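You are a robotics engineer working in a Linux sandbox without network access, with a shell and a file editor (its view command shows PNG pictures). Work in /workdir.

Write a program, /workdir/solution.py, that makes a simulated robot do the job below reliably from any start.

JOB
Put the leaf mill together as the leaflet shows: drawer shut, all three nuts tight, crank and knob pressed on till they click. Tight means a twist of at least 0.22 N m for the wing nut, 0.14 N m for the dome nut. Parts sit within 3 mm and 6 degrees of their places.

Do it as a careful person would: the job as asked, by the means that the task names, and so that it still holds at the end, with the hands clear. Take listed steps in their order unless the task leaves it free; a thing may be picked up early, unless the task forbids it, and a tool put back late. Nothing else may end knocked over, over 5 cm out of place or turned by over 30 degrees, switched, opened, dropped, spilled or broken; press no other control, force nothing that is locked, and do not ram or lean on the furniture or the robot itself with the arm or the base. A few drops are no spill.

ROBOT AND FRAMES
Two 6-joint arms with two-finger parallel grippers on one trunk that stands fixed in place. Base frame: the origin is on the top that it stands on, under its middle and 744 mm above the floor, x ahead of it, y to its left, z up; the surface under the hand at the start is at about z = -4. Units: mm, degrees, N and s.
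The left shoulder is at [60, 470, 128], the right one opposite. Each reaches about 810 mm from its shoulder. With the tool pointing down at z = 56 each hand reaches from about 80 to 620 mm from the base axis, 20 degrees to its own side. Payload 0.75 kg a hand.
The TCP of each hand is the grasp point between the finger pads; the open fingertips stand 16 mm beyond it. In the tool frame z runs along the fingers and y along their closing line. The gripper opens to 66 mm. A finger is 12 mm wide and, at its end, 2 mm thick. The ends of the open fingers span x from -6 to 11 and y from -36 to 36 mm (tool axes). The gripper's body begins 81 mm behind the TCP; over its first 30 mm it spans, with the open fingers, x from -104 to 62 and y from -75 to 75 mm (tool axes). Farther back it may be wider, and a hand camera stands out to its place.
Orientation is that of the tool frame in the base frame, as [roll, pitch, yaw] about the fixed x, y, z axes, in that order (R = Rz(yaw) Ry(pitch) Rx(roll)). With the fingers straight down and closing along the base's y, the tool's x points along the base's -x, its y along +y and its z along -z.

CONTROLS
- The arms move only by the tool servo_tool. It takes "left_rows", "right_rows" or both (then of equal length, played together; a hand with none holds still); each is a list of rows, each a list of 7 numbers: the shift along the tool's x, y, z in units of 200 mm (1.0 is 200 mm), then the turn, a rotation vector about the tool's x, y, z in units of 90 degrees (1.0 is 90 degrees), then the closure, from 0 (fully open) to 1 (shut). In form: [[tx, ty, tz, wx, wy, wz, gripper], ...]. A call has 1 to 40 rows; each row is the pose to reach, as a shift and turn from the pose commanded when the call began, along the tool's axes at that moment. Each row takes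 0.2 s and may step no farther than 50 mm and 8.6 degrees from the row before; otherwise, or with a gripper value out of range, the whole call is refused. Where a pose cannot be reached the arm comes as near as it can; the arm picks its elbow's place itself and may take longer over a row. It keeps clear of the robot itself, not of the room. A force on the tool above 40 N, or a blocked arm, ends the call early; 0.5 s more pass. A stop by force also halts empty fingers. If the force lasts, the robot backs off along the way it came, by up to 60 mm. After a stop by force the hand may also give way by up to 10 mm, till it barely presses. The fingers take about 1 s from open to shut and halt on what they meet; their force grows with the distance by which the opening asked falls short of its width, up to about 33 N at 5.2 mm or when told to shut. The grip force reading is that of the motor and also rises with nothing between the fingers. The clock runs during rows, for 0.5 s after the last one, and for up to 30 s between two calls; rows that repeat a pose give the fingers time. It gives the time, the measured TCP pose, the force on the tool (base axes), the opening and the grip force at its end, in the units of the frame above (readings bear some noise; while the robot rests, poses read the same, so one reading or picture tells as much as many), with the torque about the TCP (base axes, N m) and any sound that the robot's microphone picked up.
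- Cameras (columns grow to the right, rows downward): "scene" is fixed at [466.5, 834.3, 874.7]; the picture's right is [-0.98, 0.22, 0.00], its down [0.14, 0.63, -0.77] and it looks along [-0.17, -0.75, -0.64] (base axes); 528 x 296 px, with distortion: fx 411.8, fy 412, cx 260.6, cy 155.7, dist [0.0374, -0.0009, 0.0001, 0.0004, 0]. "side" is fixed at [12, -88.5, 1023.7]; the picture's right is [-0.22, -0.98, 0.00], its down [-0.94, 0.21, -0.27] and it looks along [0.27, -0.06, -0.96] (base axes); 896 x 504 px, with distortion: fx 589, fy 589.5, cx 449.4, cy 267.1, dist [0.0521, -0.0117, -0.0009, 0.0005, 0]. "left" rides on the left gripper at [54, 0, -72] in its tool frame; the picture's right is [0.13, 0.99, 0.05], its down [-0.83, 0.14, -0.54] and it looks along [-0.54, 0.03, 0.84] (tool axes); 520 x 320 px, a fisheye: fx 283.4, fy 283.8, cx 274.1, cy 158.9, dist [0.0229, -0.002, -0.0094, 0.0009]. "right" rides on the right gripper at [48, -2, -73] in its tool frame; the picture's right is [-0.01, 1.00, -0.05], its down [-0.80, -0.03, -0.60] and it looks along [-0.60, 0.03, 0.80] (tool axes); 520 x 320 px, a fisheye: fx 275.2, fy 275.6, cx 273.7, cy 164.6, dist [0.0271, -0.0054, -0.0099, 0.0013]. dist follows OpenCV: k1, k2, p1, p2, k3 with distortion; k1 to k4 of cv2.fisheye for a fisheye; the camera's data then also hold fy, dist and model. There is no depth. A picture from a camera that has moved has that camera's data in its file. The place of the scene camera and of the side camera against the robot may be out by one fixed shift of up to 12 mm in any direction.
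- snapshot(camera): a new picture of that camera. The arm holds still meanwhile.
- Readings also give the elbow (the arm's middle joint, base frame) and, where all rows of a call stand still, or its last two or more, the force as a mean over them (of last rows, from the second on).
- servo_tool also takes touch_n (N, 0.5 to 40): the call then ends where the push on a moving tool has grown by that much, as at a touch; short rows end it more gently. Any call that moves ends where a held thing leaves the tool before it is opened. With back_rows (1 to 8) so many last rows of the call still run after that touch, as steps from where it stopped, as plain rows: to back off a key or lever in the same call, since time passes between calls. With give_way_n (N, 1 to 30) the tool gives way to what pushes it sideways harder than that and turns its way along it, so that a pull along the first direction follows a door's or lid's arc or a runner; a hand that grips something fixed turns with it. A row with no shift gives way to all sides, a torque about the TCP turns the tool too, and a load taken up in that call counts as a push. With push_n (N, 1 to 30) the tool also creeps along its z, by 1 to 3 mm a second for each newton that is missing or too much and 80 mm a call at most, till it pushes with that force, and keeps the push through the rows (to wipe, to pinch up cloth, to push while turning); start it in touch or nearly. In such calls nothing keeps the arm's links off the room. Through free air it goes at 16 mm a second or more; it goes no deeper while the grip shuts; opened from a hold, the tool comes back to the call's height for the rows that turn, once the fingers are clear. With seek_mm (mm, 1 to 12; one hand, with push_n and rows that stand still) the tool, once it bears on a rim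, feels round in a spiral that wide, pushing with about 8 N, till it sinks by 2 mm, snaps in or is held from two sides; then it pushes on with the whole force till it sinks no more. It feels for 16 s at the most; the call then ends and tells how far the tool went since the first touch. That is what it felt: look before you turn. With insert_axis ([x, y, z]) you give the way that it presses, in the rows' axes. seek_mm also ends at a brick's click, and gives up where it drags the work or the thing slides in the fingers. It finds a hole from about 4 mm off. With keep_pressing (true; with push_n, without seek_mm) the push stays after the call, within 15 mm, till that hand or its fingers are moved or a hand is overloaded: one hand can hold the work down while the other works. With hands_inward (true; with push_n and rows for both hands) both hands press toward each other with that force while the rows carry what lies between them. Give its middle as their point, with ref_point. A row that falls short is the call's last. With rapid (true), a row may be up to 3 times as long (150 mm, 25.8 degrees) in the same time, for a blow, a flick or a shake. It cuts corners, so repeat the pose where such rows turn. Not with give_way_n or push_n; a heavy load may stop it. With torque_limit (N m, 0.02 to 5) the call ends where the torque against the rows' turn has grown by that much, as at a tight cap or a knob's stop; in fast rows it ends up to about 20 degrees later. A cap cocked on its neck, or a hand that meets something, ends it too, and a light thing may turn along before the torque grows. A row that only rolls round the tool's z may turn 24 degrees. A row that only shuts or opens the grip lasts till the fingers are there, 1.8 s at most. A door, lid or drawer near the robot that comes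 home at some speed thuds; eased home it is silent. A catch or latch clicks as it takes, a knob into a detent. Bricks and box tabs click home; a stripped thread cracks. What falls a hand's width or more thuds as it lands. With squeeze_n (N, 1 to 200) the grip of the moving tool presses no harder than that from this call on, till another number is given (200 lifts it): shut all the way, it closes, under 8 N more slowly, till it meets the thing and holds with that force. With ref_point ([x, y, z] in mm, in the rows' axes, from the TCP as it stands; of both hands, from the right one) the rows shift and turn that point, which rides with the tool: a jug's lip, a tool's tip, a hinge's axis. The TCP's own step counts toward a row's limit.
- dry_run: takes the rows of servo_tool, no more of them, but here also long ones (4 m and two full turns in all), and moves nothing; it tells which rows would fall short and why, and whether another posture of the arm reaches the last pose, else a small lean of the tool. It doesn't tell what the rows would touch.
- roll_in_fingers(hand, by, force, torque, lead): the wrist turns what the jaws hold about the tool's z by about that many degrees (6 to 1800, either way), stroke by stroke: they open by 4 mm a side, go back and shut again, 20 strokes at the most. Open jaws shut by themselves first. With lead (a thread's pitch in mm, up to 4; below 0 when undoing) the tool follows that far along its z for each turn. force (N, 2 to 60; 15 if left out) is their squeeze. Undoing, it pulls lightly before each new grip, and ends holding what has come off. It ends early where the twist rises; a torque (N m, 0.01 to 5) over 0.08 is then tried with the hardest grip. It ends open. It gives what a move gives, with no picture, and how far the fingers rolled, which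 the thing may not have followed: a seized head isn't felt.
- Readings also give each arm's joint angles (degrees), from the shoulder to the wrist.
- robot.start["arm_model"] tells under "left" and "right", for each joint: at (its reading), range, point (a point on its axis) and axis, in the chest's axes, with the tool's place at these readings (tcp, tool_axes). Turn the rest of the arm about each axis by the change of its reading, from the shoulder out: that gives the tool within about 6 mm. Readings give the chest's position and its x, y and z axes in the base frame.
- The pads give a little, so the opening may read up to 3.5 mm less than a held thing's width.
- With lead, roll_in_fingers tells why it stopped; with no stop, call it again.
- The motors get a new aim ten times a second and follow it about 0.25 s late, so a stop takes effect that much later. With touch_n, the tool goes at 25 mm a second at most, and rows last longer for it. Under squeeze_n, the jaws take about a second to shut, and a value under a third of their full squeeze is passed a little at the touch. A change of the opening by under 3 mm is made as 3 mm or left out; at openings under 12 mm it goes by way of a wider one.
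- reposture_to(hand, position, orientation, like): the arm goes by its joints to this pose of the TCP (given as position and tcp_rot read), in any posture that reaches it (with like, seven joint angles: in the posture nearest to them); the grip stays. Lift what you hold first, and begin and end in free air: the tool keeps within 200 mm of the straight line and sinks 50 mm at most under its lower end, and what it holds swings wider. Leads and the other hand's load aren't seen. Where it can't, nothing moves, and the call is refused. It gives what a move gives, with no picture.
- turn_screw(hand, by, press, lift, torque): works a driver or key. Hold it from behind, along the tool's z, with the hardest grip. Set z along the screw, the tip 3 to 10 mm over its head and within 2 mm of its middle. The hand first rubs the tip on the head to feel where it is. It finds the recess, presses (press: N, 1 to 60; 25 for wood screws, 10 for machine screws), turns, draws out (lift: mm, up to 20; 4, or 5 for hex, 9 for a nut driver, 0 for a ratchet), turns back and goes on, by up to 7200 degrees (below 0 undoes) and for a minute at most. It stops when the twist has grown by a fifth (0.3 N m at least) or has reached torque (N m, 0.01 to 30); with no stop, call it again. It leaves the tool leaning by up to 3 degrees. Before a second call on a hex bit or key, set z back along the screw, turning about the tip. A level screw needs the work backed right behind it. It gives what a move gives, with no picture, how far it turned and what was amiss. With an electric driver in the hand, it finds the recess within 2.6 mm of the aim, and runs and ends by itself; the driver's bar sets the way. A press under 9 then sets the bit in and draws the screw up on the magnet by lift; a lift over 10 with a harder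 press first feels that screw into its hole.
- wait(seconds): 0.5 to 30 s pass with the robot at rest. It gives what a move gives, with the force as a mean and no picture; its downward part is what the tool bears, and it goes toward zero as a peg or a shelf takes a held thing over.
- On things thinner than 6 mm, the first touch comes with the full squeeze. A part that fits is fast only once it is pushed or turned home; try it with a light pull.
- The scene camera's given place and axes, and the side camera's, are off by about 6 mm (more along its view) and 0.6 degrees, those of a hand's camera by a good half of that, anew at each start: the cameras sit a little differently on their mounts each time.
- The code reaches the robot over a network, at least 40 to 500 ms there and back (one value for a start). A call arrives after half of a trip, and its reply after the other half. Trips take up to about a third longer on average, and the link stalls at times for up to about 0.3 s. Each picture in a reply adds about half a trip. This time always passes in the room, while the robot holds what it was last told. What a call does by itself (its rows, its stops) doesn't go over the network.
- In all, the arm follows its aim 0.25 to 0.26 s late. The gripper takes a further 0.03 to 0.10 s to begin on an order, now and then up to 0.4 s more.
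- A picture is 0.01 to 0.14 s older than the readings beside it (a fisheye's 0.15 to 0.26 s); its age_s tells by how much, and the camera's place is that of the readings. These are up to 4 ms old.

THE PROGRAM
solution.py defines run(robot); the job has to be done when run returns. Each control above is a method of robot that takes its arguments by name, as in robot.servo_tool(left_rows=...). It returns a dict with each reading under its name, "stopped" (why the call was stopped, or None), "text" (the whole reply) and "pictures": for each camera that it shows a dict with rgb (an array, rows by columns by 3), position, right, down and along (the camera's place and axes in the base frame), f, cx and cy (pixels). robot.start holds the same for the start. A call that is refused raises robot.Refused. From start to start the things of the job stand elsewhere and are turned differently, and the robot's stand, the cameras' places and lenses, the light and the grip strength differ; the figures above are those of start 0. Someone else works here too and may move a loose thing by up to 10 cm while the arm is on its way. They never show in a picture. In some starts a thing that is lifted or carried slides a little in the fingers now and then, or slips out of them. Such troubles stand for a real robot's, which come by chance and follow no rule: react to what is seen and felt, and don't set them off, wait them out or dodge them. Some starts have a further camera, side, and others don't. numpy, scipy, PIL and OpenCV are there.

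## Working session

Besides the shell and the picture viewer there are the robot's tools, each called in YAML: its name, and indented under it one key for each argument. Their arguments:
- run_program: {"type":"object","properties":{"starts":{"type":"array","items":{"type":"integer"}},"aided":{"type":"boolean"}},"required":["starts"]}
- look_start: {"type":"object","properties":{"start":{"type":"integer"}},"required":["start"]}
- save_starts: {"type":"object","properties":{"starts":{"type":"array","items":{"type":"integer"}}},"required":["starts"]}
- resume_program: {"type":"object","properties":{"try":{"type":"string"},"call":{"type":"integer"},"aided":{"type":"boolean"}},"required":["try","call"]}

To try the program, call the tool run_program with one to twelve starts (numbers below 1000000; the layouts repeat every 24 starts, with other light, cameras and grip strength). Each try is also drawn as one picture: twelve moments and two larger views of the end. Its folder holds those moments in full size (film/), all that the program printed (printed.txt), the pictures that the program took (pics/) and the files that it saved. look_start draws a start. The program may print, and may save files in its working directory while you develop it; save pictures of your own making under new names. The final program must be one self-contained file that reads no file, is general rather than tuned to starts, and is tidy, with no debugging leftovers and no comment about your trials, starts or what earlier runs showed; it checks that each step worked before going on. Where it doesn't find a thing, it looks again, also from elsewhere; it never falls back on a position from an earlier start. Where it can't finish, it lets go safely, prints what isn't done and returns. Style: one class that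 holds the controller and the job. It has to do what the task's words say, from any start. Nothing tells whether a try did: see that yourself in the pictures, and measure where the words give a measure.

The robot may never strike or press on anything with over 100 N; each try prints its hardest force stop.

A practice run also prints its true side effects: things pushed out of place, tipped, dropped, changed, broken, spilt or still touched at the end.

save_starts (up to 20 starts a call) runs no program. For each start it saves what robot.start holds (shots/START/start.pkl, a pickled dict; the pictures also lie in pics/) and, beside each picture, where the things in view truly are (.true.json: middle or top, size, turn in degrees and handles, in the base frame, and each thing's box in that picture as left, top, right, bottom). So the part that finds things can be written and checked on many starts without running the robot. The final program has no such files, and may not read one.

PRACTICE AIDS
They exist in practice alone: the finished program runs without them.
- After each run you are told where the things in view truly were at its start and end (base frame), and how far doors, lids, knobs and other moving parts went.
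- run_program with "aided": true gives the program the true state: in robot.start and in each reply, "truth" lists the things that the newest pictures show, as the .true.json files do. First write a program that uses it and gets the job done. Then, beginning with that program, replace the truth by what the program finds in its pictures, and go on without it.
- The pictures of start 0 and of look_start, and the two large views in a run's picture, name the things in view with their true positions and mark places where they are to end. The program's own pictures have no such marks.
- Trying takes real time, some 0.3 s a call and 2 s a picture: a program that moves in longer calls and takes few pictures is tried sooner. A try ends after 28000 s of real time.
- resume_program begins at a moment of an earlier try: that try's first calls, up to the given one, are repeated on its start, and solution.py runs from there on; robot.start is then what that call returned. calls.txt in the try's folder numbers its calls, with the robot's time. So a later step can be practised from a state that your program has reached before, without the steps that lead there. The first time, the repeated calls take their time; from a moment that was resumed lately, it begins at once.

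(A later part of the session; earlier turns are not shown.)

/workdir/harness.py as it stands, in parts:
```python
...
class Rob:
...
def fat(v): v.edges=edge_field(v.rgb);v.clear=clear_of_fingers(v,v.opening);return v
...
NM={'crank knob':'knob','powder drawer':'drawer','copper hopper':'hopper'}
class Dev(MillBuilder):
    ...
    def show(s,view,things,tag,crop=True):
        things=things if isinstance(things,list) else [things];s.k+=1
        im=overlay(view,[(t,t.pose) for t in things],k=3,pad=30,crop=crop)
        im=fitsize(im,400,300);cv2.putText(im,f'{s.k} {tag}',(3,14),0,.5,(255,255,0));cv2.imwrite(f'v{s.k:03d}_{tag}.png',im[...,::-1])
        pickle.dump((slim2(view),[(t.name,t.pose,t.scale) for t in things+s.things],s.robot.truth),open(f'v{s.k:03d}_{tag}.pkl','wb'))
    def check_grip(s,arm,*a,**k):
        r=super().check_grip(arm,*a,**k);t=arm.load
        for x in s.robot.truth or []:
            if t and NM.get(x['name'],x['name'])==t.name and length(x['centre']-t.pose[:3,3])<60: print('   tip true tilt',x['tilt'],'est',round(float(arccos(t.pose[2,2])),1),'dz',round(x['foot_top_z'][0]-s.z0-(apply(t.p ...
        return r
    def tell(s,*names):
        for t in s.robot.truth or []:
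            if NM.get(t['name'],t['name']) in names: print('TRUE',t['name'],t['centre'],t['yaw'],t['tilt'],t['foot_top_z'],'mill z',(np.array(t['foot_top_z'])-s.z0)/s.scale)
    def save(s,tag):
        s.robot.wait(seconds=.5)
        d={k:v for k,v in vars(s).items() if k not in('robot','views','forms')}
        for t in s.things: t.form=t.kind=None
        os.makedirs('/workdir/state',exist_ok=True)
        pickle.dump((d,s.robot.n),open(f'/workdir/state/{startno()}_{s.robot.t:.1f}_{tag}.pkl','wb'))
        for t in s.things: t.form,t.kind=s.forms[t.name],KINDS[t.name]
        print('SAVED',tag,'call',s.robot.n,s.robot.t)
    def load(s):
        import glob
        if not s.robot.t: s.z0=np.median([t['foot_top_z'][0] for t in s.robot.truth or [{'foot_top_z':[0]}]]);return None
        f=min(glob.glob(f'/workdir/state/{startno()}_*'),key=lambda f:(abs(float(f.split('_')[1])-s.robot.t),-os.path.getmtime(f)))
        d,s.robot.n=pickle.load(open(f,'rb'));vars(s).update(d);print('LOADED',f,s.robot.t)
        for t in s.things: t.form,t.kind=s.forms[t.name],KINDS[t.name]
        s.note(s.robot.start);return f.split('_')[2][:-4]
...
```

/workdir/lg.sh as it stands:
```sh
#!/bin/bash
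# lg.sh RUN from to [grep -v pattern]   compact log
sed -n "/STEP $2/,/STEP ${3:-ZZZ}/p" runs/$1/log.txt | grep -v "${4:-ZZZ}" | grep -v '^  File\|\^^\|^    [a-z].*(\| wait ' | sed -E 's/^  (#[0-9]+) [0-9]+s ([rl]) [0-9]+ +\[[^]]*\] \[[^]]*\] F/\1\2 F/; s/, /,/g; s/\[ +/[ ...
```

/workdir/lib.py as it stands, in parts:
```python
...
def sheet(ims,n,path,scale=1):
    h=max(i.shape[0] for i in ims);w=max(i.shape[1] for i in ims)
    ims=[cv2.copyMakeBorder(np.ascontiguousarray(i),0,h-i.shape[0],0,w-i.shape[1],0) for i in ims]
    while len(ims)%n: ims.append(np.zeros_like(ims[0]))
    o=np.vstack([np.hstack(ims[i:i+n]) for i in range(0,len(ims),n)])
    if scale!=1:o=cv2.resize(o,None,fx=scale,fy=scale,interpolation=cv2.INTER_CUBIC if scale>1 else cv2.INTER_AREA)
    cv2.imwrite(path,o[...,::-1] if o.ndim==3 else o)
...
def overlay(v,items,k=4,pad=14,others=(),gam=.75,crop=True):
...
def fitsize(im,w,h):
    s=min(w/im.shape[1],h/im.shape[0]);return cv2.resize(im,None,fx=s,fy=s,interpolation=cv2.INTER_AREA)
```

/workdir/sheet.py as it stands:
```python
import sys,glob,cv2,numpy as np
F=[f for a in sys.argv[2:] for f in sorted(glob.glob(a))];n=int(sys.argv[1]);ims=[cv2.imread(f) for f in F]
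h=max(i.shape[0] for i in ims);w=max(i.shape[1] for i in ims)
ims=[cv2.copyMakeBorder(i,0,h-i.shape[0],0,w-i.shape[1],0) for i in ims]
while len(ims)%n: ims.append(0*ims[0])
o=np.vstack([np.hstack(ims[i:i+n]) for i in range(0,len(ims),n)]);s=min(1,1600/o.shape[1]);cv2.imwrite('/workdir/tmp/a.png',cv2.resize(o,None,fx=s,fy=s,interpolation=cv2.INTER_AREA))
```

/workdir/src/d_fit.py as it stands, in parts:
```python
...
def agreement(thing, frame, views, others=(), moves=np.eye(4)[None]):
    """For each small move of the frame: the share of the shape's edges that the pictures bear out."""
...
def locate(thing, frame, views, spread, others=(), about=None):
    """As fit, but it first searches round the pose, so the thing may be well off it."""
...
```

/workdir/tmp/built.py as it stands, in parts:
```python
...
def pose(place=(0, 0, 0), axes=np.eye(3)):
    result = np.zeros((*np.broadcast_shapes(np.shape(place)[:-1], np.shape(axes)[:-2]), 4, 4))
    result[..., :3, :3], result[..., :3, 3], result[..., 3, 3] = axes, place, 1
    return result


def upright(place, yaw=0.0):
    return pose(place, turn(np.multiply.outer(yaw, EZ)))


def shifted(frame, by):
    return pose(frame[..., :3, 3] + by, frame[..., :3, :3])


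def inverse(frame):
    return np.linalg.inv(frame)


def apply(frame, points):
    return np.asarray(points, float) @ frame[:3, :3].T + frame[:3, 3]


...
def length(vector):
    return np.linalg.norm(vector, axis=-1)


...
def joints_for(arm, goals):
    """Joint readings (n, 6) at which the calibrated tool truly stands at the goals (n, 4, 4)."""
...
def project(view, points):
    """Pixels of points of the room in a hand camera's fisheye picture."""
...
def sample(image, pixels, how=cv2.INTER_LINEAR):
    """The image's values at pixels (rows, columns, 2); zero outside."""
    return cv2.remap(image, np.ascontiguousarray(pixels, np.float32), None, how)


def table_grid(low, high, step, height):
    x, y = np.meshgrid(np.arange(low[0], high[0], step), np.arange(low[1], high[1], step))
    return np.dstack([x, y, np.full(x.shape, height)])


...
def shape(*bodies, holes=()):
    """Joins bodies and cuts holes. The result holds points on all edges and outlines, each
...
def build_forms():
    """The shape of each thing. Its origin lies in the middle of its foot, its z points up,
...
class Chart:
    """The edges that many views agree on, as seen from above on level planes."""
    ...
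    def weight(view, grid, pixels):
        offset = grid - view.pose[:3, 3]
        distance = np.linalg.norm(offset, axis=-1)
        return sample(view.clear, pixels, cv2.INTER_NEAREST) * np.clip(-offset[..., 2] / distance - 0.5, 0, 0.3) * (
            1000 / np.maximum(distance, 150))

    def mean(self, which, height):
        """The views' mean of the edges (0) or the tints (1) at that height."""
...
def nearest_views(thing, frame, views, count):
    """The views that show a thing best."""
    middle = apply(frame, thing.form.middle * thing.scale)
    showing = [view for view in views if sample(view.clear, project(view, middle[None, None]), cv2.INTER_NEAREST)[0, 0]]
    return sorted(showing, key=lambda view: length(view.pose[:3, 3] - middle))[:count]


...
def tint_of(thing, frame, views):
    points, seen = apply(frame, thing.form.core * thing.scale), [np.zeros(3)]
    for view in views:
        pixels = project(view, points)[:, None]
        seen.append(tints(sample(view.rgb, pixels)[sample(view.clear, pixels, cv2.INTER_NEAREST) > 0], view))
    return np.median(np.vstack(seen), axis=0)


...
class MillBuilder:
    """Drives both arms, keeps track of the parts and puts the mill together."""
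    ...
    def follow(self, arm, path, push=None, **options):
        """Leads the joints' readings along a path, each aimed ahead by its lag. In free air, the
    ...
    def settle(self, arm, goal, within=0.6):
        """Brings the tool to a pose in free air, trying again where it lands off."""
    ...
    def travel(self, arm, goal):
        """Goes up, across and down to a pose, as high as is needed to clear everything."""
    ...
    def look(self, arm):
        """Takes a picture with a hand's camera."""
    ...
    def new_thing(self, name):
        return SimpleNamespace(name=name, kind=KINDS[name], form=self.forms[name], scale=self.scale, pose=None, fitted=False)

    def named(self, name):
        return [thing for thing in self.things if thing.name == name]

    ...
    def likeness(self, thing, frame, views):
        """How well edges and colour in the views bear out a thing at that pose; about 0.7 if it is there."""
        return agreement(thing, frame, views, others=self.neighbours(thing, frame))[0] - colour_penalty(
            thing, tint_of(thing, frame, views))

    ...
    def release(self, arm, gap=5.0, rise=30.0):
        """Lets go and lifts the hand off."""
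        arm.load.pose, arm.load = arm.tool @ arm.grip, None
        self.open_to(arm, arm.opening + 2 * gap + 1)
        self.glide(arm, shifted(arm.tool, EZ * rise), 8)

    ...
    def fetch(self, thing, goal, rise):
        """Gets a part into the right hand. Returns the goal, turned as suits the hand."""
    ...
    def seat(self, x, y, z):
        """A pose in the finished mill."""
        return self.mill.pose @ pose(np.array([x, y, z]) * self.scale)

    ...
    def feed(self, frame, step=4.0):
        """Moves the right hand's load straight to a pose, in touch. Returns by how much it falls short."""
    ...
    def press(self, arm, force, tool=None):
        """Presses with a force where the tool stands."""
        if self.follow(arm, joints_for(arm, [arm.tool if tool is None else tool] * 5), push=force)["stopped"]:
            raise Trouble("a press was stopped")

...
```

View /workdir/tmp/a.png

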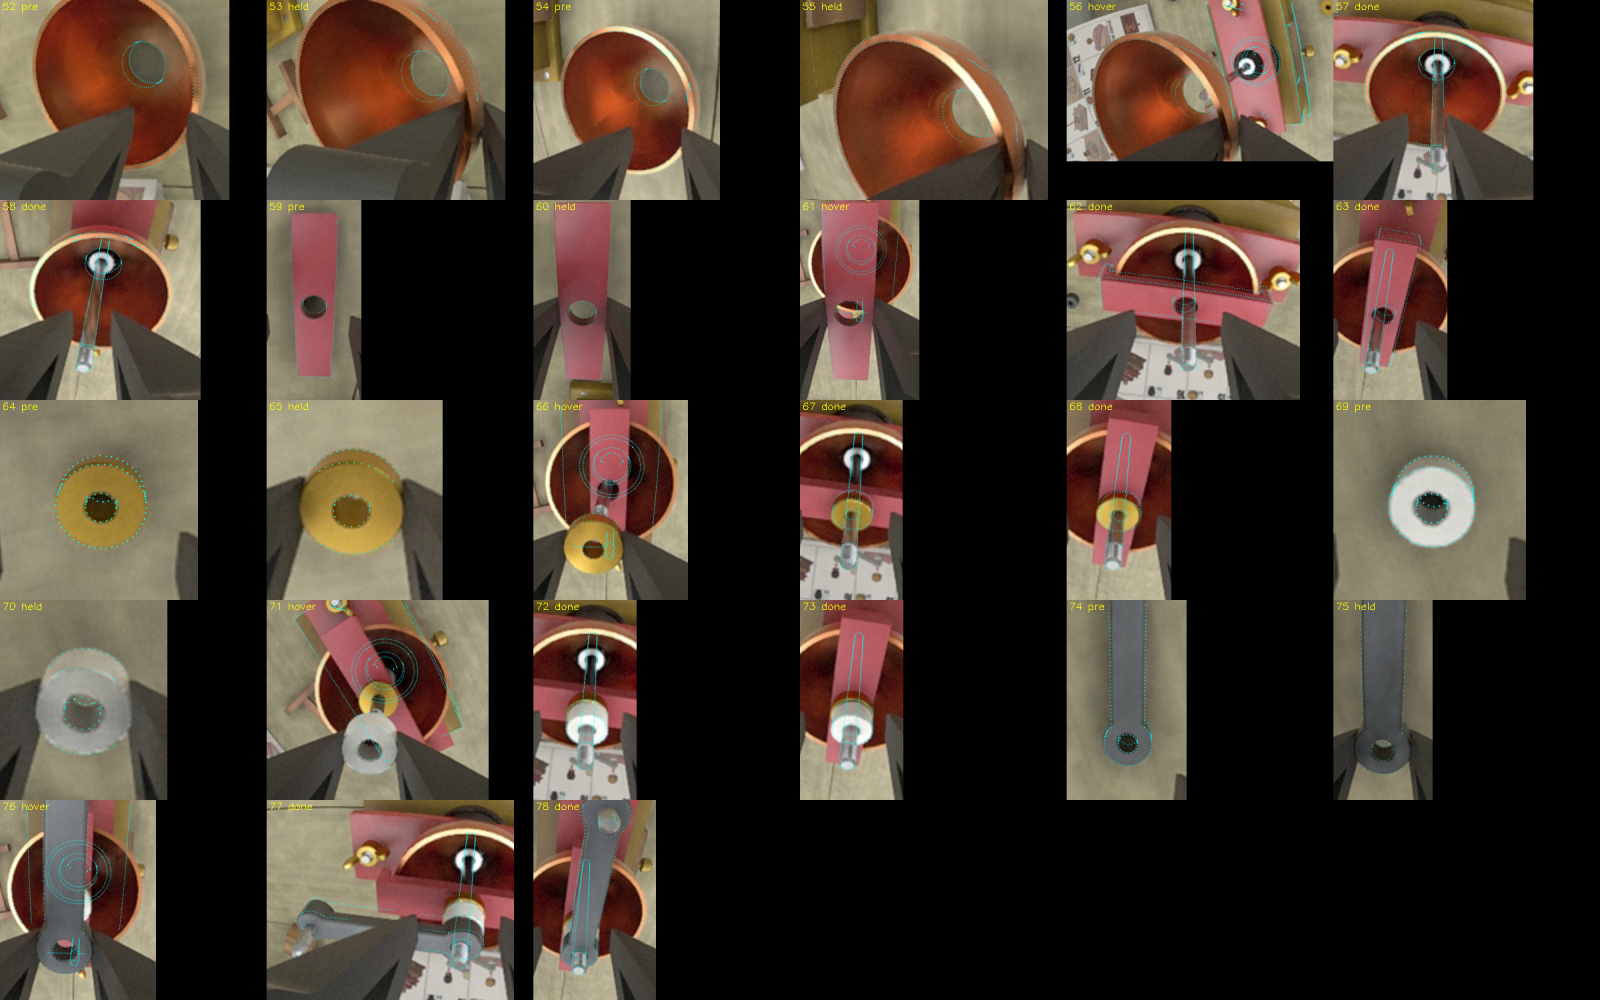

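```bash
cd /workdir
cat > solution.py <<'E'
import sys; sys.path.insert(0,'/workdir')
from harness import *
def run(robot):
    sys.stdout=open('log.txt','w',buffering=1)
    m=Dev(Rob(robot));tag=m.load();a=m.right;N=m.named
    S=lambda z,y=0:m.seat(0,y,z);P=lambda z,y=0:m.seat(0,y,z)[:3,3]
    try:
        print('STEP dome')
        nut=N('dome nut')[0]
        goal=m.fetch(nut,S(195),25)
        entry=pose(m.tip(),goal[:3,:3])
        m.travel(a,shifted(entry,EZ*12)@inverse(a.grip))
        m.check_grip(a,[v:=m.look(a)]);m.show(v,[nut],'hover')
        m.settle(a,shifted(entry,EZ*3)@inverse(a.grip))
        m.save('domehover')
        for d in (3,6,9,12):
            if m.feed(shifted(entry,-EZ*d))>2.5: break
        m.show(m.look(a),[nut],'on');m.tell('dome nut','crank','spindle','bearing bar')
        m.press(a,-3*EZ)
        m.save('domeon')
        base=a.tool@a.grip;print(a.joints)
        for k in range(1,4):
            m.follow(a,joints_for(a,[base@upright((0,0,0),-t)@inverse(a.grip) for t in np.linspace(30*k-30,30*k,6)[1:]]),push=-3*EZ)
            m.show(m.look(a),[nut,N('crank')[0]],'turn');m.tell('dome nut','crank','spindle','bearing bar')
    except Exception: traceback.print_exc(file=sys.stdout)
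E
```

```text
(no output)
```

resume_program:
  try: "032_start6"
  call: 958
  aided: true

```text
start 6: the program ran to its end; ended at 2064 s after 30 calls; force stops 0; side effects: mill dome is still touched; picture: runs/033_start6/film.png
truly, at the start (base frame, mm): powder drawer middle [218.0, 38.0, 17.0], turned -134.0 degrees; foot bearing middle [271.0, -301.0, 7.0], turned -112.0 degrees; spindle middle [571.0, -329.0, 71.0], turned 43.0 degrees; cone burr middle [191.0, -238.0, 7.0], turned -101.0 degrees; ring burr middle [201.0, -398.0, 8.0], turned -66.0 degrees; spacer middle [292.0, 237.0, 8.0], turned -78.0 degrees; spacer middle [336.0, 258.0, 8.0], turned -96.0 degrees; clamp plate middle [453.0, -82.0, 12.0], turned -79.0 degrees; copper hopper middle [444.0, 153.0, 23.0], turned -71.0 degrees; bearing bar middle [387.0, -287.0, 3.0], turned -85.0 degrees; flanged bush middle [233.0, -146.0, 2.0], turned -63.0 degrees; nylon collar middle [267.0, -244.0, 1.0], turned -65.0 degrees; wing nut middle [180.0, 144.0, 5.0], turned -58.0 degrees; wing nut middle [330.0, 143.0, 5.0], turned -97.0 degrees; crank middle [476.0, -271.0, 10.0], turned -103.0 degrees; dome nut middle [283.0, -414.0, 5.0], turned -98.0 degrees
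truly, at the end (base frame, mm): powder drawer middle [319.0, -84.0, 29.0], turned -89.0 degrees; spindle middle [339.0, -85.0, 129.0], turned -75.0 degrees; cone burr middle [338.0, -85.0, 89.0], turned -84.0 degrees; ring burr middle [339.0, -85.0, 81.0], turned 119.0 degrees; clamp plate middle [338.0, -86.0, 98.0], turned -88.0 degrees; copper hopper middle [338.0, -85.0, 123.0], turned -112.0 degrees; bearing bar middle [339.0, -85.0, 151.0], turned -89.0 degrees; flanged bush middle [339.0, -86.0, 159.0], turned -138.0 degrees; nylon collar middle [339.0, -86.0, 172.0], turned -83.0 degrees; wing nut middle [336.0, -12.0, 112.0], turned -58.0 degrees; wing nut middle [340.0, -158.0, 112.0], turned -69.0 degrees; crank middle [324.0, -121.0, 194.0], turned -115.0 degrees; dome nut middle [340.0, -86.0, 208.0], turned -139.0 degrees; crank knob middle [337.0, -363.0, 12.0], turned -120.0 degrees; plate rest middle [451.0, -55.0, 1.0], turned -78.0 degrees; plunger middle [344.0, 407.0, 22.0], turned -109.0 degrees
```

```bash
cd /workdir; W=200 ./lg.sh 033_start6 dome ZZZ 'miss' | head -150; python3 sheet.py 4 'runs/033_start6/v*.png'
```

```text
STEP dome
grasp dome nut right 23.90
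#959r F [-0.3,-0.4,1.1] o 39.5 0.0 
#960r F [0.5,-0.6,1.8] o 39.5 0.1 
refit dome nut 0.81 [-0.76 -0.51 0. ]
#962r F [0.1,-0.4,1.1] o 39.5 0.0 
#963r F [-1.9,0.4,0.4] o 39.5 0.1 
#964r F [1.2,0.4,0.8] o 39.5 0.0 
#965r F [1.7,0.1,-1.2] o 39.5 0.1 
#966r F [2.3,1.4,0.4] o 25.5 33.3 
width dome nut 25.5 25.63
#967r F [0.1,-0.3,-3.0] o 25.5 32.9 
grip dome nut 0.57 [1.3 0.01 0.05] [0.03 -0.02 -0. ]  tip true tilt 0 est 0.2 dz 0.1
#969r F [-1.9,-1.5,-3.4] o 25.5 32.7 
#970r F [3.1,4.9,1.4] o 25.5 33.1 
grip dome nut 0.51 [0.26 -0.32 0. ] [0.04 0.03 -0. ]  tip true tilt 1 est 0.4 dz -2.0
#972r F [2.7,4.8,1.8] o 25.5 32.7 
#973r F [3.2,4.6,1.9] o 25.5 33.3 
#974r F [0.2,1.2,-0.3] o 25.5 33.4 
#975r F [-0.2,0.1,-0.7] o 25.5 33.1 
#976r F [-2.5,-2.1,-1.7] o 25.5 33.2 
SAVED domehover call 977 2050.2
 #978 2052s r 6 {'touch_n': 14} [344.0,-85.7,216.3] [-179.8,-2.0,-118.1] F [2.2,3.4,2.1] o 25.5 32.7   off [-0.32 -0.6 1.81] z 206.2
 #979 2054s r 6 {'touch_n': 14} [344.1,-85.3,216.2] [-179.7,-1.7,-118.1] F [2.2,3.8,4.0] o 25.5 33.3   off [-0.15 -0.12 4.72] z 206.1
TRUE spindle [339.0,-86.0,129.0] -48.0 0 [57.0,201.0] mill z [62.4 207.32]
TRUE bearing bar [339.0,-85.0,151.0] -89.0 0 [143.0,158.0] mill z [148.95 164.04]
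TRUE crank [340.0,-124.0,194.0] -88.0 0 [178.0,209.0] mill z [184.17 215.37]
TRUE dome nut [339.0,-86.0,208.0] -49.0 0 [198.0,218.0] mill z [204.3 224.43]
#981r F [1.2,2.7,11.8] o 25.5 33.1 
SAVED domeon call 982 2057.2
[53.77 26.53 54.67 -0.53 100.34 -8.22]
#983r F [1.3,2.7,11.5] o 25.5 32.8 
TRUE spindle [339.0,-85.0,129.0] -50.0 0 [57.0,201.0] mill z [62.4 207.32]
TRUE bearing bar [339.0,-85.0,151.0] -89.0 0 [143.0,158.0] mill z [148.95 164.04]
TRUE crank [339.0,-124.0,194.0] -90.0 0 [178.0,209.0] mill z [184.17 215.37]
TRUE dome nut [339.0,-86.0,208.0] -79.0 0 [198.0,218.0] mill z [204.3 224.43]
#985r F [1.0,2.7,11.3] o 25.5 33.3 
TRUE spindle [339.0,-86.0,129.0] -62.0 1 [57.0,201.0] mill z [62.4 207.32]
TRUE bearing bar [339.0,-85.0,151.0] -89.0 0 [143.0,158.0] mill z [148.95 164.04]
TRUE crank [332.0,-124.0,193.0] -102.0 1 [178.0,209.0] mill z [184.17 215.37]
TRUE dome nut [340.0,-86.0,208.0] -109.0 1 [198.0,218.0] mill z [204.3 224.43]
#987r F [2.1,3.2,10.3] o 25.5 33.0 
TRUE spindle [339.0,-85.0,129.0] -75.0 1 [57.0,201.0] mill z [62.4 207.32]
TRUE bearing bar [339.0,-85.0,151.0] -89.0 0 [143.0,158.0] mill z [148.95 164.04]
TRUE crank [324.0,-121.0,194.0] -115.0 1 [178.0,209.0] mill z [184.17 215.37]
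TRUE dome nut [340.0,-86.0,208.0] -139.0 1 [198.0,218.0] mill z [204.3 224.43]
```

```bash
cd /workdir
cat > solution.py <<'E'
import sys; sys.path.insert(0,'/workdir')
from harness import *
def run(robot):
    sys.stdout=open('log.txt','w',buffering=1)
    m=Dev(Rob(robot));tag=m.load();a=m.right;N=m.named
    S=lambda z,y=0:m.seat(0,y,z);P=lambda z,y=0:m.seat(0,y,z)[:3,3]
    T=lambda:m.tell('knob','crank','spindle','bearing bar','hopper')
    try:
        print('STEP knob')
        k=N('knob')[0];c=N('crank')[0];c.pose=S(184.2)
        goal=m.fetch(k,S(195,-CRANK_THROW),35)
        entry=pose(P(216,-CRANK_THROW),goal[:3,:3])
        m.travel(a,shifted(entry,EZ*25)@inverse(a.grip)@pose(EX*20))
        m.check_grip(a,[v:=m.look(a)])
        c.pose,q=locate(c,c.pose,[v],[1,1,.3,.5,.5,3],[k]);print(q,c.pose[:3,3]-P(184.2));m.show(v,[k,c],'hover')
        entry=pose(apply(c.pose,np.array([0,-CRANK_THROW,31.3])*m.scale),goal[:3,:3])
        m.settle(a,shifted(entry,EZ*10)@inverse(a.grip),2)
        m.settle(a,shifted(entry,EZ*3)@inverse(a.grip))
        m.save('knobhover')
        for d in (4,8,12,16,20):
            if m.feed(shifted(entry,-EZ*d))>2.5: break
        m.show(m.look(a),[k],'on');T()
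        m.save('knobon')
        for f in (3,6,10,14,18,22):
            z=a.tool[2,3]
            m.press(a,-f*EZ);r=m.robot.last
            m.show(m.look(a),[k,c],'press',crop=False);T()
            if 'heard' in r['text'] or (a.tool@a.grip)[2,3]<goal[2,3]-14: break
        m.press(a,0*EZ);m.release(a,4,50);m.show(m.look(a),[k,c],'end',crop=False);T()
    except Exception: traceback.print_exc(file=sys.stdout)
E
```

```text
(no output)
```

resume_program:
  try: "032_start6"
  call: 958
  aided: true

```text
start 6: the program ran to its end; ended at 2072 s after 35 calls; force stops 0; side effects: none; picture: runs/034_start6/film.png
truly, at the start (base frame, mm): powder drawer middle [218.0, 38.0, 17.0], turned -134.0 degrees; foot bearing middle [271.0, -301.0, 7.0], turned -112.0 degrees; spindle middle [571.0, -329.0, 71.0], turned 43.0 degrees; cone burr middle [191.0, -238.0, 7.0], turned -101.0 degrees; ring burr middle [201.0, -398.0, 8.0], turned -66.0 degrees; spacer middle [292.0, 237.0, 8.0], turned -78.0 degrees; spacer middle [336.0, 258.0, 8.0], turned -96.0 degrees; clamp plate middle [453.0, -82.0, 12.0], turned -79.0 degrees; copper hopper middle [444.0, 153.0, 23.0], turned -71.0 degrees; bearing bar middle [387.0, -287.0, 3.0], turned -85.0 degrees; flanged bush middle [233.0, -146.0, 2.0], turned -63.0 degrees; nylon collar middle [267.0, -244.0, 1.0], turned -65.0 degrees; wing nut middle [180.0, 144.0, 5.0], turned -58.0 degrees; wing nut middle [330.0, 143.0, 5.0], turned -97.0 degrees; crank middle [476.0, -271.0, 10.0], turned -103.0 degrees; dome nut middle [283.0, -414.0, 5.0], turned -98.0 degrees
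truly, at the end (base frame, mm): powder drawer middle [319.0, -84.0, 29.0], turned -89.0 degrees; spindle middle [338.0, -87.0, 129.0], turned -45.0 degrees; cone burr middle [338.0, -86.0, 89.0], turned -84.0 degrees; ring burr middle [339.0, -85.0, 81.0], turned 119.0 degrees; spacer middle [336.0, -12.0, 81.0], turned -107.0 degrees; clamp plate middle [338.0, -86.0, 98.0], turned -88.0 degrees; copper hopper middle [338.0, -86.0, 123.0], turned -111.0 degrees; bearing bar middle [339.0, -88.0, 151.0], turned -88.0 degrees; flanged bush middle [338.0, -89.0, 159.0], turned -136.0 degrees; nylon collar middle [338.0, -89.0, 172.0], turned -80.0 degrees; wing nut middle [336.0, -12.0, 112.0], turned -58.0 degrees; wing nut middle [340.0, -158.0, 112.0], turned -69.0 degrees; crank middle [342.0, -128.0, 192.0], turned -85.0 degrees; dome nut middle [283.0, -414.0, 5.0], turned -98.0 degrees; crank knob middle [345.0, -168.0, 204.0], turned -88.0 degrees; plunger middle [344.0, 407.0, 22.0], turned -109.0 degrees
```

```bash
cd /workdir; W=200 ./lg.sh 034_start6 knob ZZZ 'miss\|#9[56].*[0-9] $' | head -150; python3 sheet.py 4 'runs/034_start6/v*.png'
```

```text
STEP knob
grasp knob right 23.92
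refit knob 0.82 [-0.68 -0.4 0. ]
width knob 25.8 27.22
grip knob 0.54 [0.88 0.07 -0.07] [0.01 0.51 0. ]  tip true tilt 0 est 0.7 dz -0.0
#970r F [-1.8,-2.0,-2.1] o 25.8 33.2 
#971r F [-0.9,-2.3,-1.5] o 25.8 33.0 
grip knob 0.49 [0.13 -0.21 -0.06] [-0.01 0.2 0. ]  tip true tilt 1 est 0.2 dz -1.6
0.39 [0.18 -1.29 -0.03]
#973r F [-2.7,-2.7,-0.8] o 25.8 32.5 
#974r F [1.2,1.8,1.3] o 25.8 32.8 
#975r F [-0.7,-1.5,0.0] o 25.8 33.0 
SAVED knobhover call 976 2048.7
 #977 2050s r 6 {'touch_n': 14} [346.2,-164.8,234.3] [-179.4,-1.2,-133.2] F [3.3,3.1,2.0] o 25.8 33.3   off [0.25 -0.56 -0.32] z 210.9
 #978 2052s r 5 {'touch_n': 14} [346.0,-164.4,230.2] [-179.1,-1.0,-133.2] F [2.5,3.0,1.6] o 25.8 32.8   off [0.24 -0.14 -0.41] z 206.7
 #979 2054s r 5 {'touch_n': 14} [345.8,-164.2,227.4] [-179.4,-1.1,-133.2] F [1.2,1.2,1.0] o 25.8 32.7   off [-0.1 0.15 0.8 ] z 203.9
 #980 2056s r 6 {'touch_n': 14} [345.4,-164.8,222.1] [-179.4,-1.1,-133.2] F [3.5,3.3,0.8] o 25.8 32.6   off [-0.48 -0.39 -0.5 ] z 198.6
 #981 2057s r 5 {'touch_n': 14} [348.1,-167.4,219.5] [-179.1,-1.0,-133.5] F [1.3,-1.3,5.3] o 25.8 32.9   off [2.42 -3.02 0.88] z 196.0
TRUE spindle [339.0,-87.0,129.0] -47.0 2 [57.0,201.0] mill z [62.4 207.32]
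TRUE copper hopper [338.0,-85.0,123.0] -112.0 0 [95.0,151.0] mill z [100.64 157. ]
TRUE bearing bar [339.0,-87.0,151.0] -88.0 0 [143.0,159.0] mill z [148.95 165.05]
TRUE crank [341.0,-128.0,192.0] -87.0 2 [175.0,210.0] mill z [181.15 216.37]
TRUE crank knob [343.0,-167.0,205.0] -88.0 1 [188.0,223.0] mill z [194.23 229.46]
SAVED knobon call 983 2058.5
#984r F [0.4,-1.2,4.8] o 25.8 33.3 
TRUE spindle [338.0,-88.0,129.0] -46.0 3 [57.0,201.0] mill z [62.4 207.32]
TRUE copper hopper [338.0,-86.0,123.0] -112.0 1 [95.0,152.0] mill z [100.64 158. ]
TRUE bearing bar [339.0,-88.0,151.0] -88.0 1 [142.0,160.0] mill z [147.94 166.05]
TRUE crank [341.0,-129.0,192.0] -86.0 3 [174.0,210.0] mill z [180.14 216.37]
TRUE crank knob [344.0,-168.0,205.0] -88.0 1 [188.0,222.0] mill z [194.23 228.45]
#986r F [-0.1,-2.8,7.1] o 25.8 33.2 
TRUE spindle [338.0,-88.0,129.0] -46.0 3 [57.0,201.0] mill z [62.4 207.32]
TRUE copper hopper [338.0,-86.0,123.0] -111.0 1 [94.0,153.0] mill z [99.63 159.01]
TRUE bearing bar [339.0,-89.0,151.0] -88.0 1 [142.0,160.0] mill z [147.94 166.05]
TRUE crank [341.0,-130.0,192.0] -86.0 3 [173.0,210.0] mill z [179.14 216.37]
TRUE crank knob [344.0,-170.0,204.0] -88.0 1 [187.0,221.0] mill z [193.23 227.45]
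#988r F [0.0,-1.9,9.7] o 25.8 33.1 ['heard: snap']
TRUE spindle [338.0,-89.0,129.0] -45.0 4 [57.0,201.0] mill z [62.4 207.32]
TRUE copper hopper [338.0,-87.0,124.0] -111.0 3 [94.0,154.0] mill z [99.63 160.02]
TRUE bearing bar [339.0,-90.0,151.0] -88.0 3 [141.0,162.0] mill z [146.93 168.07]
TRUE crank [342.0,-132.0,191.0] -85.0 4 [172.0,211.0] mill z [178.13 217.38]
TRUE crank knob [345.0,-172.0,201.0] -88.0 3 [183.0,219.0] mill z [189.2 225.43]
#990r F [0.0,-0.8,3.8] o 25.8 33.4 
#991r F [-0.9,-1.2,-0.3] o 35.0 0.1 
#992r F [-1.3,-1.7,-1.6] o 35.0 0.0 
TRUE spindle [338.0,-87.0,129.0] -45.0 3 [57.0,201.0] mill z [62.4 207.32]
TRUE copper hopper [338.0,-86.0,123.0] -111.0 0 [95.0,151.0] mill z [100.64 157. ]
TRUE bearing bar [339.0,-88.0,151.0] -88.0 0 [143.0,158.0] mill z [148.95 164.04]
TRUE crank [342.0,-128.0,192.0] -85.0 3 [174.0,210.0] mill z [180.14 216.37]
TRUE crank knob [345.0,-168.0,204.0] -88.0 3 [186.0,221.0] mill z [192.22 227.45]
```

```bash
cd /workdir
cat > solution.py <<'E'
import sys; sys.path.insert(0,'/workdir')
from harness import *
def run(robot):
    sys.stdout=open('log.txt','w',buffering=1)
    m=Dev(Rob(robot));tag=m.load();a=m.right;N=m.named
    T=lambda:m.tell('knob','spindle','bearing bar','hopper')
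    try:
        print('STEP knob')
        k=N('knob')[0];c=N('crank')[0]
        for f in (5,10,15,20,25,30):
            m.press(a,-f*EZ);r=m.robot.last
            if f>12: m.show(m.look(a),[k,c],'press',crop=False);T()
        m.press(a,0*EZ);m.press(a,0*EZ);m.release(a,4,50);m.show(m.look(a),[k,c],'end',crop=False);T()
    except Exception: traceback.print_exc(file=sys.stdout)
E
```

```text
(no output)
```

resume_program:
  try: "034_start6"
  call: 983
  aided: true

```text
start 6: the program ran to its end; ended at 2081 s after 15 calls; force stops 0; side effects: the hand isn't clear of mill knob; picture: runs/035_start6/film.png
truly, at the start (base frame, mm): powder drawer middle [218.0, 38.0, 17.0], turned -134.0 degrees; foot bearing middle [271.0, -301.0, 7.0], turned -112.0 degrees; spindle middle [571.0, -329.0, 71.0], turned 43.0 degrees; cone burr middle [191.0, -238.0, 7.0], turned -101.0 degrees; ring burr middle [201.0, -398.0, 8.0], turned -66.0 degrees; spacer middle [292.0, 237.0, 8.0], turned -78.0 degrees; spacer middle [336.0, 258.0, 8.0], turned -96.0 degrees; clamp plate middle [453.0, -82.0, 12.0], turned -79.0 degrees; copper hopper middle [444.0, 153.0, 23.0], turned -71.0 degrees; bearing bar middle [387.0, -287.0, 3.0], turned -85.0 degrees; flanged bush middle [233.0, -146.0, 2.0], turned -63.0 degrees; nylon collar middle [267.0, -244.0, 1.0], turned -65.0 degrees; wing nut middle [180.0, 144.0, 5.0], turned -58.0 degrees; wing nut middle [330.0, 143.0, 5.0], turned -97.0 degrees; crank middle [476.0, -271.0, 10.0], turned -103.0 degrees; dome nut middle [283.0, -414.0, 5.0], turned -98.0 degrees
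truly, at the end (base frame, mm): powder drawer middle [319.0, -84.0, 29.0], turned -89.0 degrees; spindle middle [339.0, -88.0, 130.0], turned -34.0 degrees; cone burr middle [339.0, -87.0, 90.0], turned -85.0 degrees; ring burr middle [339.0, -85.0, 81.0], turned 119.0 degrees; spacer middle [336.0, -12.0, 81.0], turned -107.0 degrees; clamp plate middle [338.0, -86.0, 98.0], turned -88.0 degrees; copper hopper middle [339.0, -87.0, 123.0], turned -113.0 degrees; bearing bar middle [339.0, -89.0, 151.0], turned -90.0 degrees; flanged bush middle [339.0, -89.0, 159.0], turned -137.0 degrees; nylon collar middle [339.0, -91.0, 172.0], turned -75.0 degrees; wing nut middle [336.0, -12.0, 112.0], turned -58.0 degrees; wing nut middle [340.0, -158.0, 112.0], turned -69.0 degrees; crank middle [350.0, -128.0, 193.0], turned -74.0 degrees; dome nut middle [283.0, -414.0, 5.0], turned -98.0 degrees; crank knob middle [360.0, -167.0, 204.0], turned -77.0 degrees; plunger middle [344.0, 407.0, 22.0], turned -109.0 degrees
```

```bash
cd /workdir; W=200 ./lg.sh 035_start6 knob ZZZ 'miss' | head -150
```

```text
STEP knob
#984r F [1.9,-1.0,11.0] o 25.8 33.4 
#985r F [0.6,-1.2,10.7] o 25.8 32.8 
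#986r F [0.1,-3.5,13.8] o 25.8 32.9 ['heard: snap']
TRUE spindle [339.0,-91.0,130.0] -44.0 6 [58.0,202.0] mill z [63.4 208.32]
TRUE copper hopper [339.0,-89.0,125.0] -111.0 6 [92.0,158.0] mill z [97.62 164.04]
TRUE bearing bar [340.0,-93.0,152.0] -88.0 6 [140.0,165.0] mill z [145.93 171.09]
TRUE crank knob [348.0,-177.0,199.0] -87.0 6 [181.0,218.0] mill z [187.19 224.43]
#988r F [0.4,-3.6,18.2] o 25.5 32.8 
TRUE spindle [340.0,-95.0,131.0] -42.0 9 [60.0,203.0] mill z [65.42 209.33]
TRUE copper hopper [339.0,-91.0,127.0] -112.0 11 [89.0,165.0] mill z [94.6 171.09]
TRUE bearing bar [341.0,-98.0,154.0] -88.0 11 [136.0,171.0] mill z [141.9 177.13]
TRUE crank knob [352.0,-184.0,196.0] -86.0 10 [176.0,215.0] mill z [182.16 221.41]
#990r F [0.4,-3.8,20.6] o 25.5 33.3 
TRUE spindle [340.0,-98.0,132.0] -41.0 12 [61.0,204.0] mill z [66.42 210.34]
TRUE copper hopper [339.0,-92.0,128.0] -112.0 14 [87.0,169.0] mill z [92.59 175.11]
TRUE bearing bar [341.0,-101.0,154.0] -88.0 14 [134.0,175.0] mill z [139.89 181.15]
TRUE crank knob [354.0,-189.0,193.0] -85.0 12 [173.0,212.0] mill z [179.14 218.39]
#992r F [0.9,-1.0,22.1] Tz 0.05 o 24.3 32.7 
TRUE spindle [340.0,-98.0,133.0] -41.0 12 [61.0,204.0] mill z [66.42 210.34]
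TRUE copper hopper [339.0,-93.0,128.0] -113.0 15 [86.0,170.0] mill z [91.58 176.12]
TRUE bearing bar [341.0,-102.0,155.0] -89.0 15 [134.0,175.0] mill z [139.89 181.15]
TRUE crank knob [353.0,-190.0,193.0] -84.0 12 [173.0,212.0] mill z [179.14 218.39]
#994r F [1.0,1.7,6.3] Tz 0.05 o 23.9 32.8 
#995r F [0.6,0.7,5.0] o 23.6 32.9 
#996r F [0.0,-1.2,2.9] o 32.7 0.1 
#997r F [-2.3,-1.7,-1.9] o 32.7 0.1 
TRUE spindle [339.0,-88.0,130.0] -34.0 3 [58.0,202.0] mill z [63.4 208.32]
TRUE copper hopper [339.0,-87.0,123.0] -113.0 1 [95.0,151.0] mill z [100.64 157. ]
TRUE bearing bar [339.0,-89.0,151.0] -90.0 1 [142.0,159.0] mill z [147.94 165.05]
TRUE crank knob [360.0,-167.0,204.0] -77.0 3 [187.0,222.0] mill z [193.23 228.45]
```

```bash
cd /workdir
cat t_find.py; python3 - <<'E'
import json,glob,collections,numpy as np
for s in range(24):
    D={}
    for f in glob.glob(f'shots/{s}/**/*.true.json',recursive=True):
        T=json.load(open(f))
        T=T if isinstance(T,list) else T.get('things',T)
        for t in T: D[(t['name'],tuple(t.get('centre',t.get('top',[0]))))]=t
    own={'powder drawer','foot bearing','spindle','cone burr','ring burr','spacer','clamp plate','copper hopper','bearing bar','flanged bush','nylon collar','wing nut','crank','dome nut','crank knob'}
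    print(s,[(k[0],[int(x) for x in k[1][:2]],[int(x) for x in t.get('size',[])]) for k,t in D.items() if k[0] not in own and 'rest' not in k[0]])
E
```

```text
from harness import *
import io,contextlib
F=build_forms()
for s in sys.argv[1:]:
    m=MillBuilder.__new__(MillBuilder);m.forms=F;m.scale=1;m.things=[]
    m.arms,m.table,m.views,T=pickle.load(open(f'data/survey{s}.pkl','rb'));[fat(v) for v in m.views]
    t0=time.process_time();o=io.StringIO()
    with contextlib.redirect_stdout(o): m.find_things()
    L=[l.split('[')[0].split()[-1].replace('0.','.') for l in o.getvalue().split('\n') if l.startswith('found')];bad=[]
    for t in T:
        n=NM.get(t['name'],t['name'])
        if not m.named(n): continue
        d=min(length(apply(x.pose,{'drawer':[28,0,0],'crank':[0,-39,0]}.get(n,[0,0,0]))[:2]-t['centre'][:2]) for x in m.named(n))
        if d>14:bad.append((n,round(d)))
    p=m.mill.pose[:3,3]
    print(s,'%.0fs %.3f'%(time.process_time()-t0,m.scale),p.round(),'r%.0f'%length((p-shoulder('right'))[:2]),' '.join(L),bad or '',flush=True)
    pickle.dump([(t.name,t.pose,t.scale) for t in m.things],open(f'data/things{s}.pkl','wb'))
0 []
1 []
2 []
3 []
4 []
5 []
6 []
7 []
8 []
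9 []
10 []
11 []
12 []
13 []
14 []
15 []
16 []
17 []
18 []
19 []
20 []
21 []
22 []
23 []
```

```bash
cd /workdir && ls shots/0 shots/0/pics | head -20; python3 - <<'E'
from harness import *
import collections
own={'powder drawer','foot bearing','spindle','cone burr','ring burr','spacer','clamp plate','copper hopper','bearing bar','flanged bush','nylon collar','wing nut','crank','dome nut','crank knob'}
D=collections.defaultdict(list)
for s in range(24):
    T=pickle.load(open(f'data/survey{s}.pkl','rb'))[3]
    for t in T:
        if t['name'] not in own: D[t['name']].append((s,*[int(x) for x in t['centre'][:2]]))
print(T[0])
for k,v in D.items(): print(k,v)
E
```

```text
shots/0:
pics
start.pkl

shots/0/pics:
000_left.json
000_left.png
000_left.true.json
000_right.json
000_right.png
000_right.true.json
000_scene.json
000_scene.png
000_scene.true.json
000_side.json
000_side.png
000_side.true.json
{'name': 'powder drawer', 'centre': [197.0, 52.0, 18.0], 'size': [91.0, 114.0, 46.0], 'yaw': -72.0, 'tilt': 0, 'foot_top_z': [-5.0, 40.0]}
```

View /workdir/runs/034_start6/film.png

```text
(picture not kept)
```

```bash
cd /workdir && cat > tmp/d1.py <<'E'
import sys;sys.path.insert(0,'/workdir')
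from harness import *
F=build_forms();ims=[];TT={}
for s in range(24):
    m=MillBuilder.__new__(MillBuilder);m.forms=F
    m.arms,m.table,m.views,T=pickle.load(open(f'data/survey{s}.pkl','rb'));[fat(v) for v in m.views]
    m.things=[SimpleNamespace(name=n,pose=p,scale=c,form=F[n],kind=KINDS[n]) for n,p,c in pickle.load(open(f'data/things{s}.pkl','rb'))];m.scale=m.things[0].scale
    for t in T:
        n=NM.get(t['name'],t['name'])
        if n=='spindle': continue
        x=min(m.named(n),key=lambda x:length(apply(x.pose,{'drawer':[28,0,0],'crank':[0,-39,0]}.get(n,[0,0,0]))[:2]-t['centre'][:2]))
        ok=length(apply(x.pose,{'drawer':[28,0,0],'crank':[0,-39,0]}.get(n,[0,0,0]))[:2]-t['centre'][:2])<14
        if not ok:
            x=m.new_thing(n);P=upright((*t['centre'][:2],m.table),t['yaw']+90);V=nearest_views(x,P,m.views,4)
            x.pose,q=locate(x,P,V,[5,5,0,0,0,40*(n=='wing nut')]);print(s,n,t['centre'],q,agreement(x,x.pose,V),tint_of(x,x.pose,V),m.likeness(x,x.pose,V))
            ims+=[fitsize(overlay(v,[(x,x.pose)],k=4,pad=20),200,200) for v in V]
        TT.setdefault(n,[]).append(tint_of(x,x.pose,nearest_views(x,x.pose,m.views,4)))
for n,v in TT.items(): print(n,KINDS[n].tint,np.min(v,0),np.mean(v,0),np.max(v,0))
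sheet(ims,8,'tmp/a.png')
E
python3 tmp/d1.py
```

```text
5 wing nut [373.0, -422.0, 9.0] 0.42613433424850905 [0.4] [-0.34  0.17  0.43] 0.4014619821339993
9 flanged bush [351.0, -296.0, 2.0] 0.632010429483108 [0.77] [ 0.14 -0.05  0.16] 0.39278928405246855
9 dome nut [237.0, -366.0, 4.0] 0.7780205543147681 [0.94] [-0.68  0.15  1.05] 0.9318118753914553
18 wing nut [361.0, 55.0, 3.0] 0.4226731767576134 [0.4] [-0.46  0.14  0.74] 0.3991862604645319
20 flanged bush [212.0, -102.0, 5.0] 0.6627498793585189 [0.83] [ 0.18 -0.05  0.24] 0.5001343750616127
20 wing nut [304.0, 226.0, 9.0] 0.43730862497752154 [0.4] [-0.12  0.1   0.33] 0.3413014975796444
20 wing nut [287.0, 154.0, 9.0] 0.4468057216103011 [0.47] [-0.08  0.05  0.3 ] 0.35005226483815904
20 dome nut [222.0, -341.0, 8.0] 0.7946775726610604 [0.9] [-0.23  0.11  0.59] 0.8929561114337522
drawer [-0.35  0.14  0.14] [-0.63  0.06  0.09] [-0.38  0.14  0.2 ] [-0.17  0.2   0.33]
foot bearing [-0.43  0.14  0.7 ] [-0.84  0.07  0.31] [-0.52  0.15  0.62] [-0.28  0.27  0.98]
cone burr [-0.32 -0.02 -0.04] [-0.58 -0.08 -0.17] [-0.35 -0.03 -0.04] [-0.03  0.05  0.09]
ring burr [-0.65 -0.04 -0.11] [-0.87 -0.11 -0.26] [-0.7  -0.06 -0.14] [-0.45 -0.   -0.04]
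spacer [-0.9  -0.06 -0.17] [-1.13 -0.12 -0.26] [-0.91 -0.06 -0.16] [-0.66  0.05 -0.07]
clamp plate [-0.35  0.55 -0.18] [-0.58  0.34 -0.4 ] [-0.39  0.57 -0.15] [-0.13  0.78  0.08]
hopper [-1.1   0.44  0.62] [-1.57  0.41  0.06] [-1.24  0.55  0.61] [-0.98  0.94  0.98]
bearing bar [-0.35  0.55 -0.18] [-0.59  0.36 -0.51] [-0.36  0.59 -0.17] [-0.11  0.88  0.14]
flanged bush [-0.43  0.14  0.7 ] [-0.65 -0.05  0.16] [-0.33  0.12  0.62] [0.18 0.26 1.06]
nylon collar [ 0.35 -0.08 -0.2 ] [ 0.15 -0.13 -0.31] [ 0.34 -0.08 -0.19] [ 0.65 -0.03 -0.04]
wing nut [-0.43  0.14  0.7 ] [-0.77  0.01  0.28] [-0.48  0.13  0.65] [-0.04  0.21  1.04]
crank [-0.46 -0.11 -0.21] [-0.73 -0.18 -0.3 ] [-0.46 -0.11 -0.19] [-0.28 -0.06 -0.08]
dome nut [-0.43  0.14  0.7 ] [-0.68  0.07  0.52] [-0.46  0.15  0.87] [-0.23  0.23  1.33]
knob [-0.65  0.12 -0.12] [-0.94  0.14 -0.18] [-0.94  0.14 -0.18] [-0.94  0.14 -0.18]
```

View /workdir/tmp/a.png

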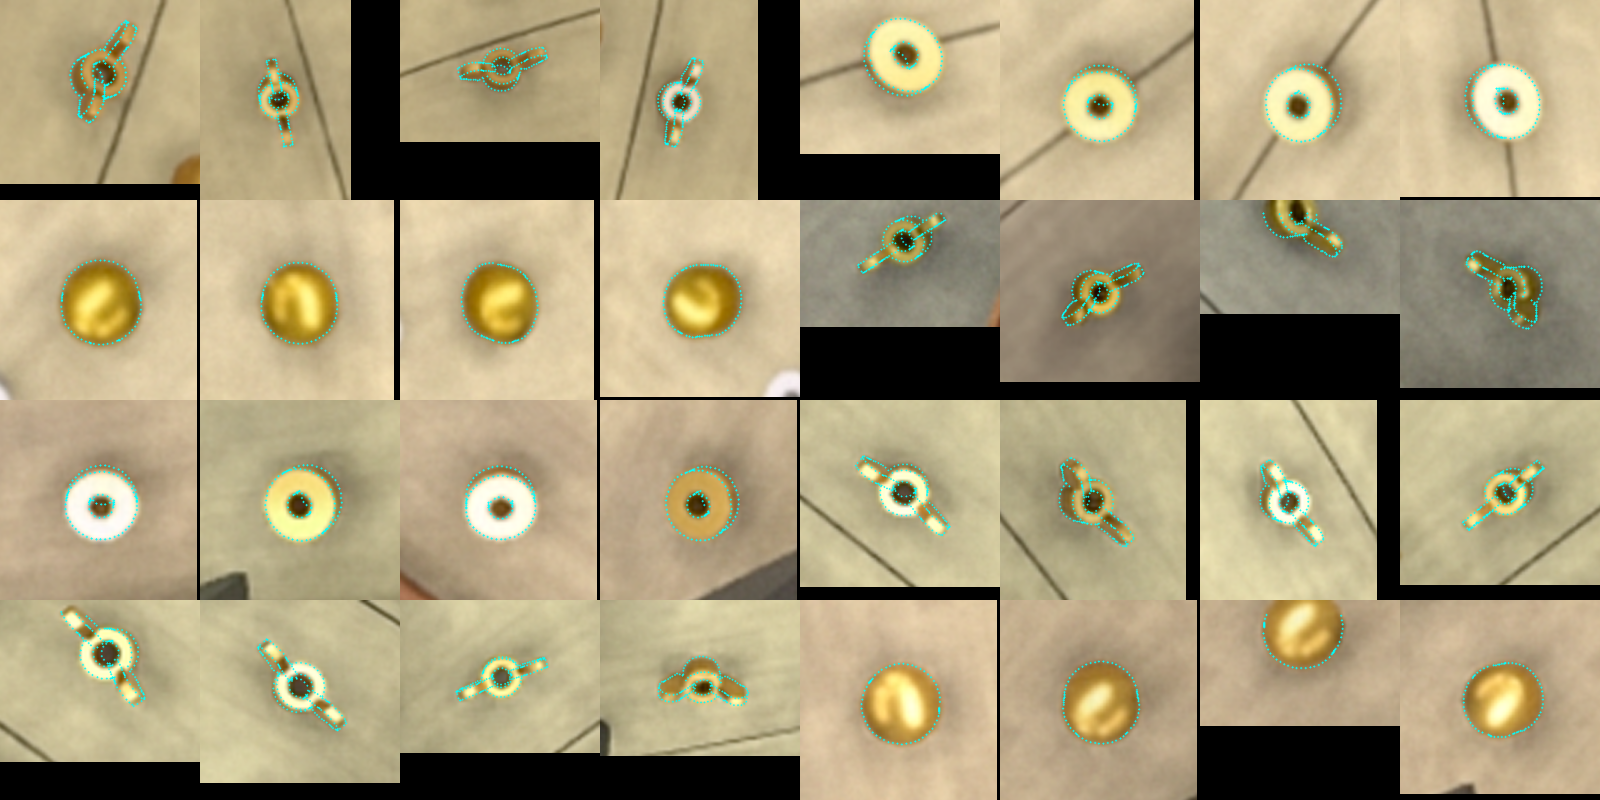

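```bash
cd /workdir && ls runs | tail -3 && cat > tmp/d2.py <<'E'
import sys;sys.path.insert(0,'/workdir')
from harness import *
F=build_forms();ims=[]
for s in (1,3,9,12,18,21):
    arms,table,views,T=pickle.load(open(f'data/survey{s}.pkl','rb'));[fat(v) for v in views]
    g=table_grid((-40,-640),(660,480),1.4,table+10);best=np.zeros(g.shape[:2]);im=np.zeros(g.shape,np.uint8)
    for v in views:
        p=project(v,g);w=Chart.weight(v,g,p);c=sample(v.rgb,p);c=np.clip(c*(170/np.percentile(v.rgb[v.clear>0],65,axis=0)),0,255).astype(np.uint8);im[w>best]=c[w>best];best=np.maximum(best,w)
    ims.append(np.ascontiguousarray(im.transpose(1,0,2)[::-1,::-1]))
sheet(ims,2,'tmp/a.png')
E
python3 tmp/d2.py
```

```text
033_start6
034_start6
035_start6
```

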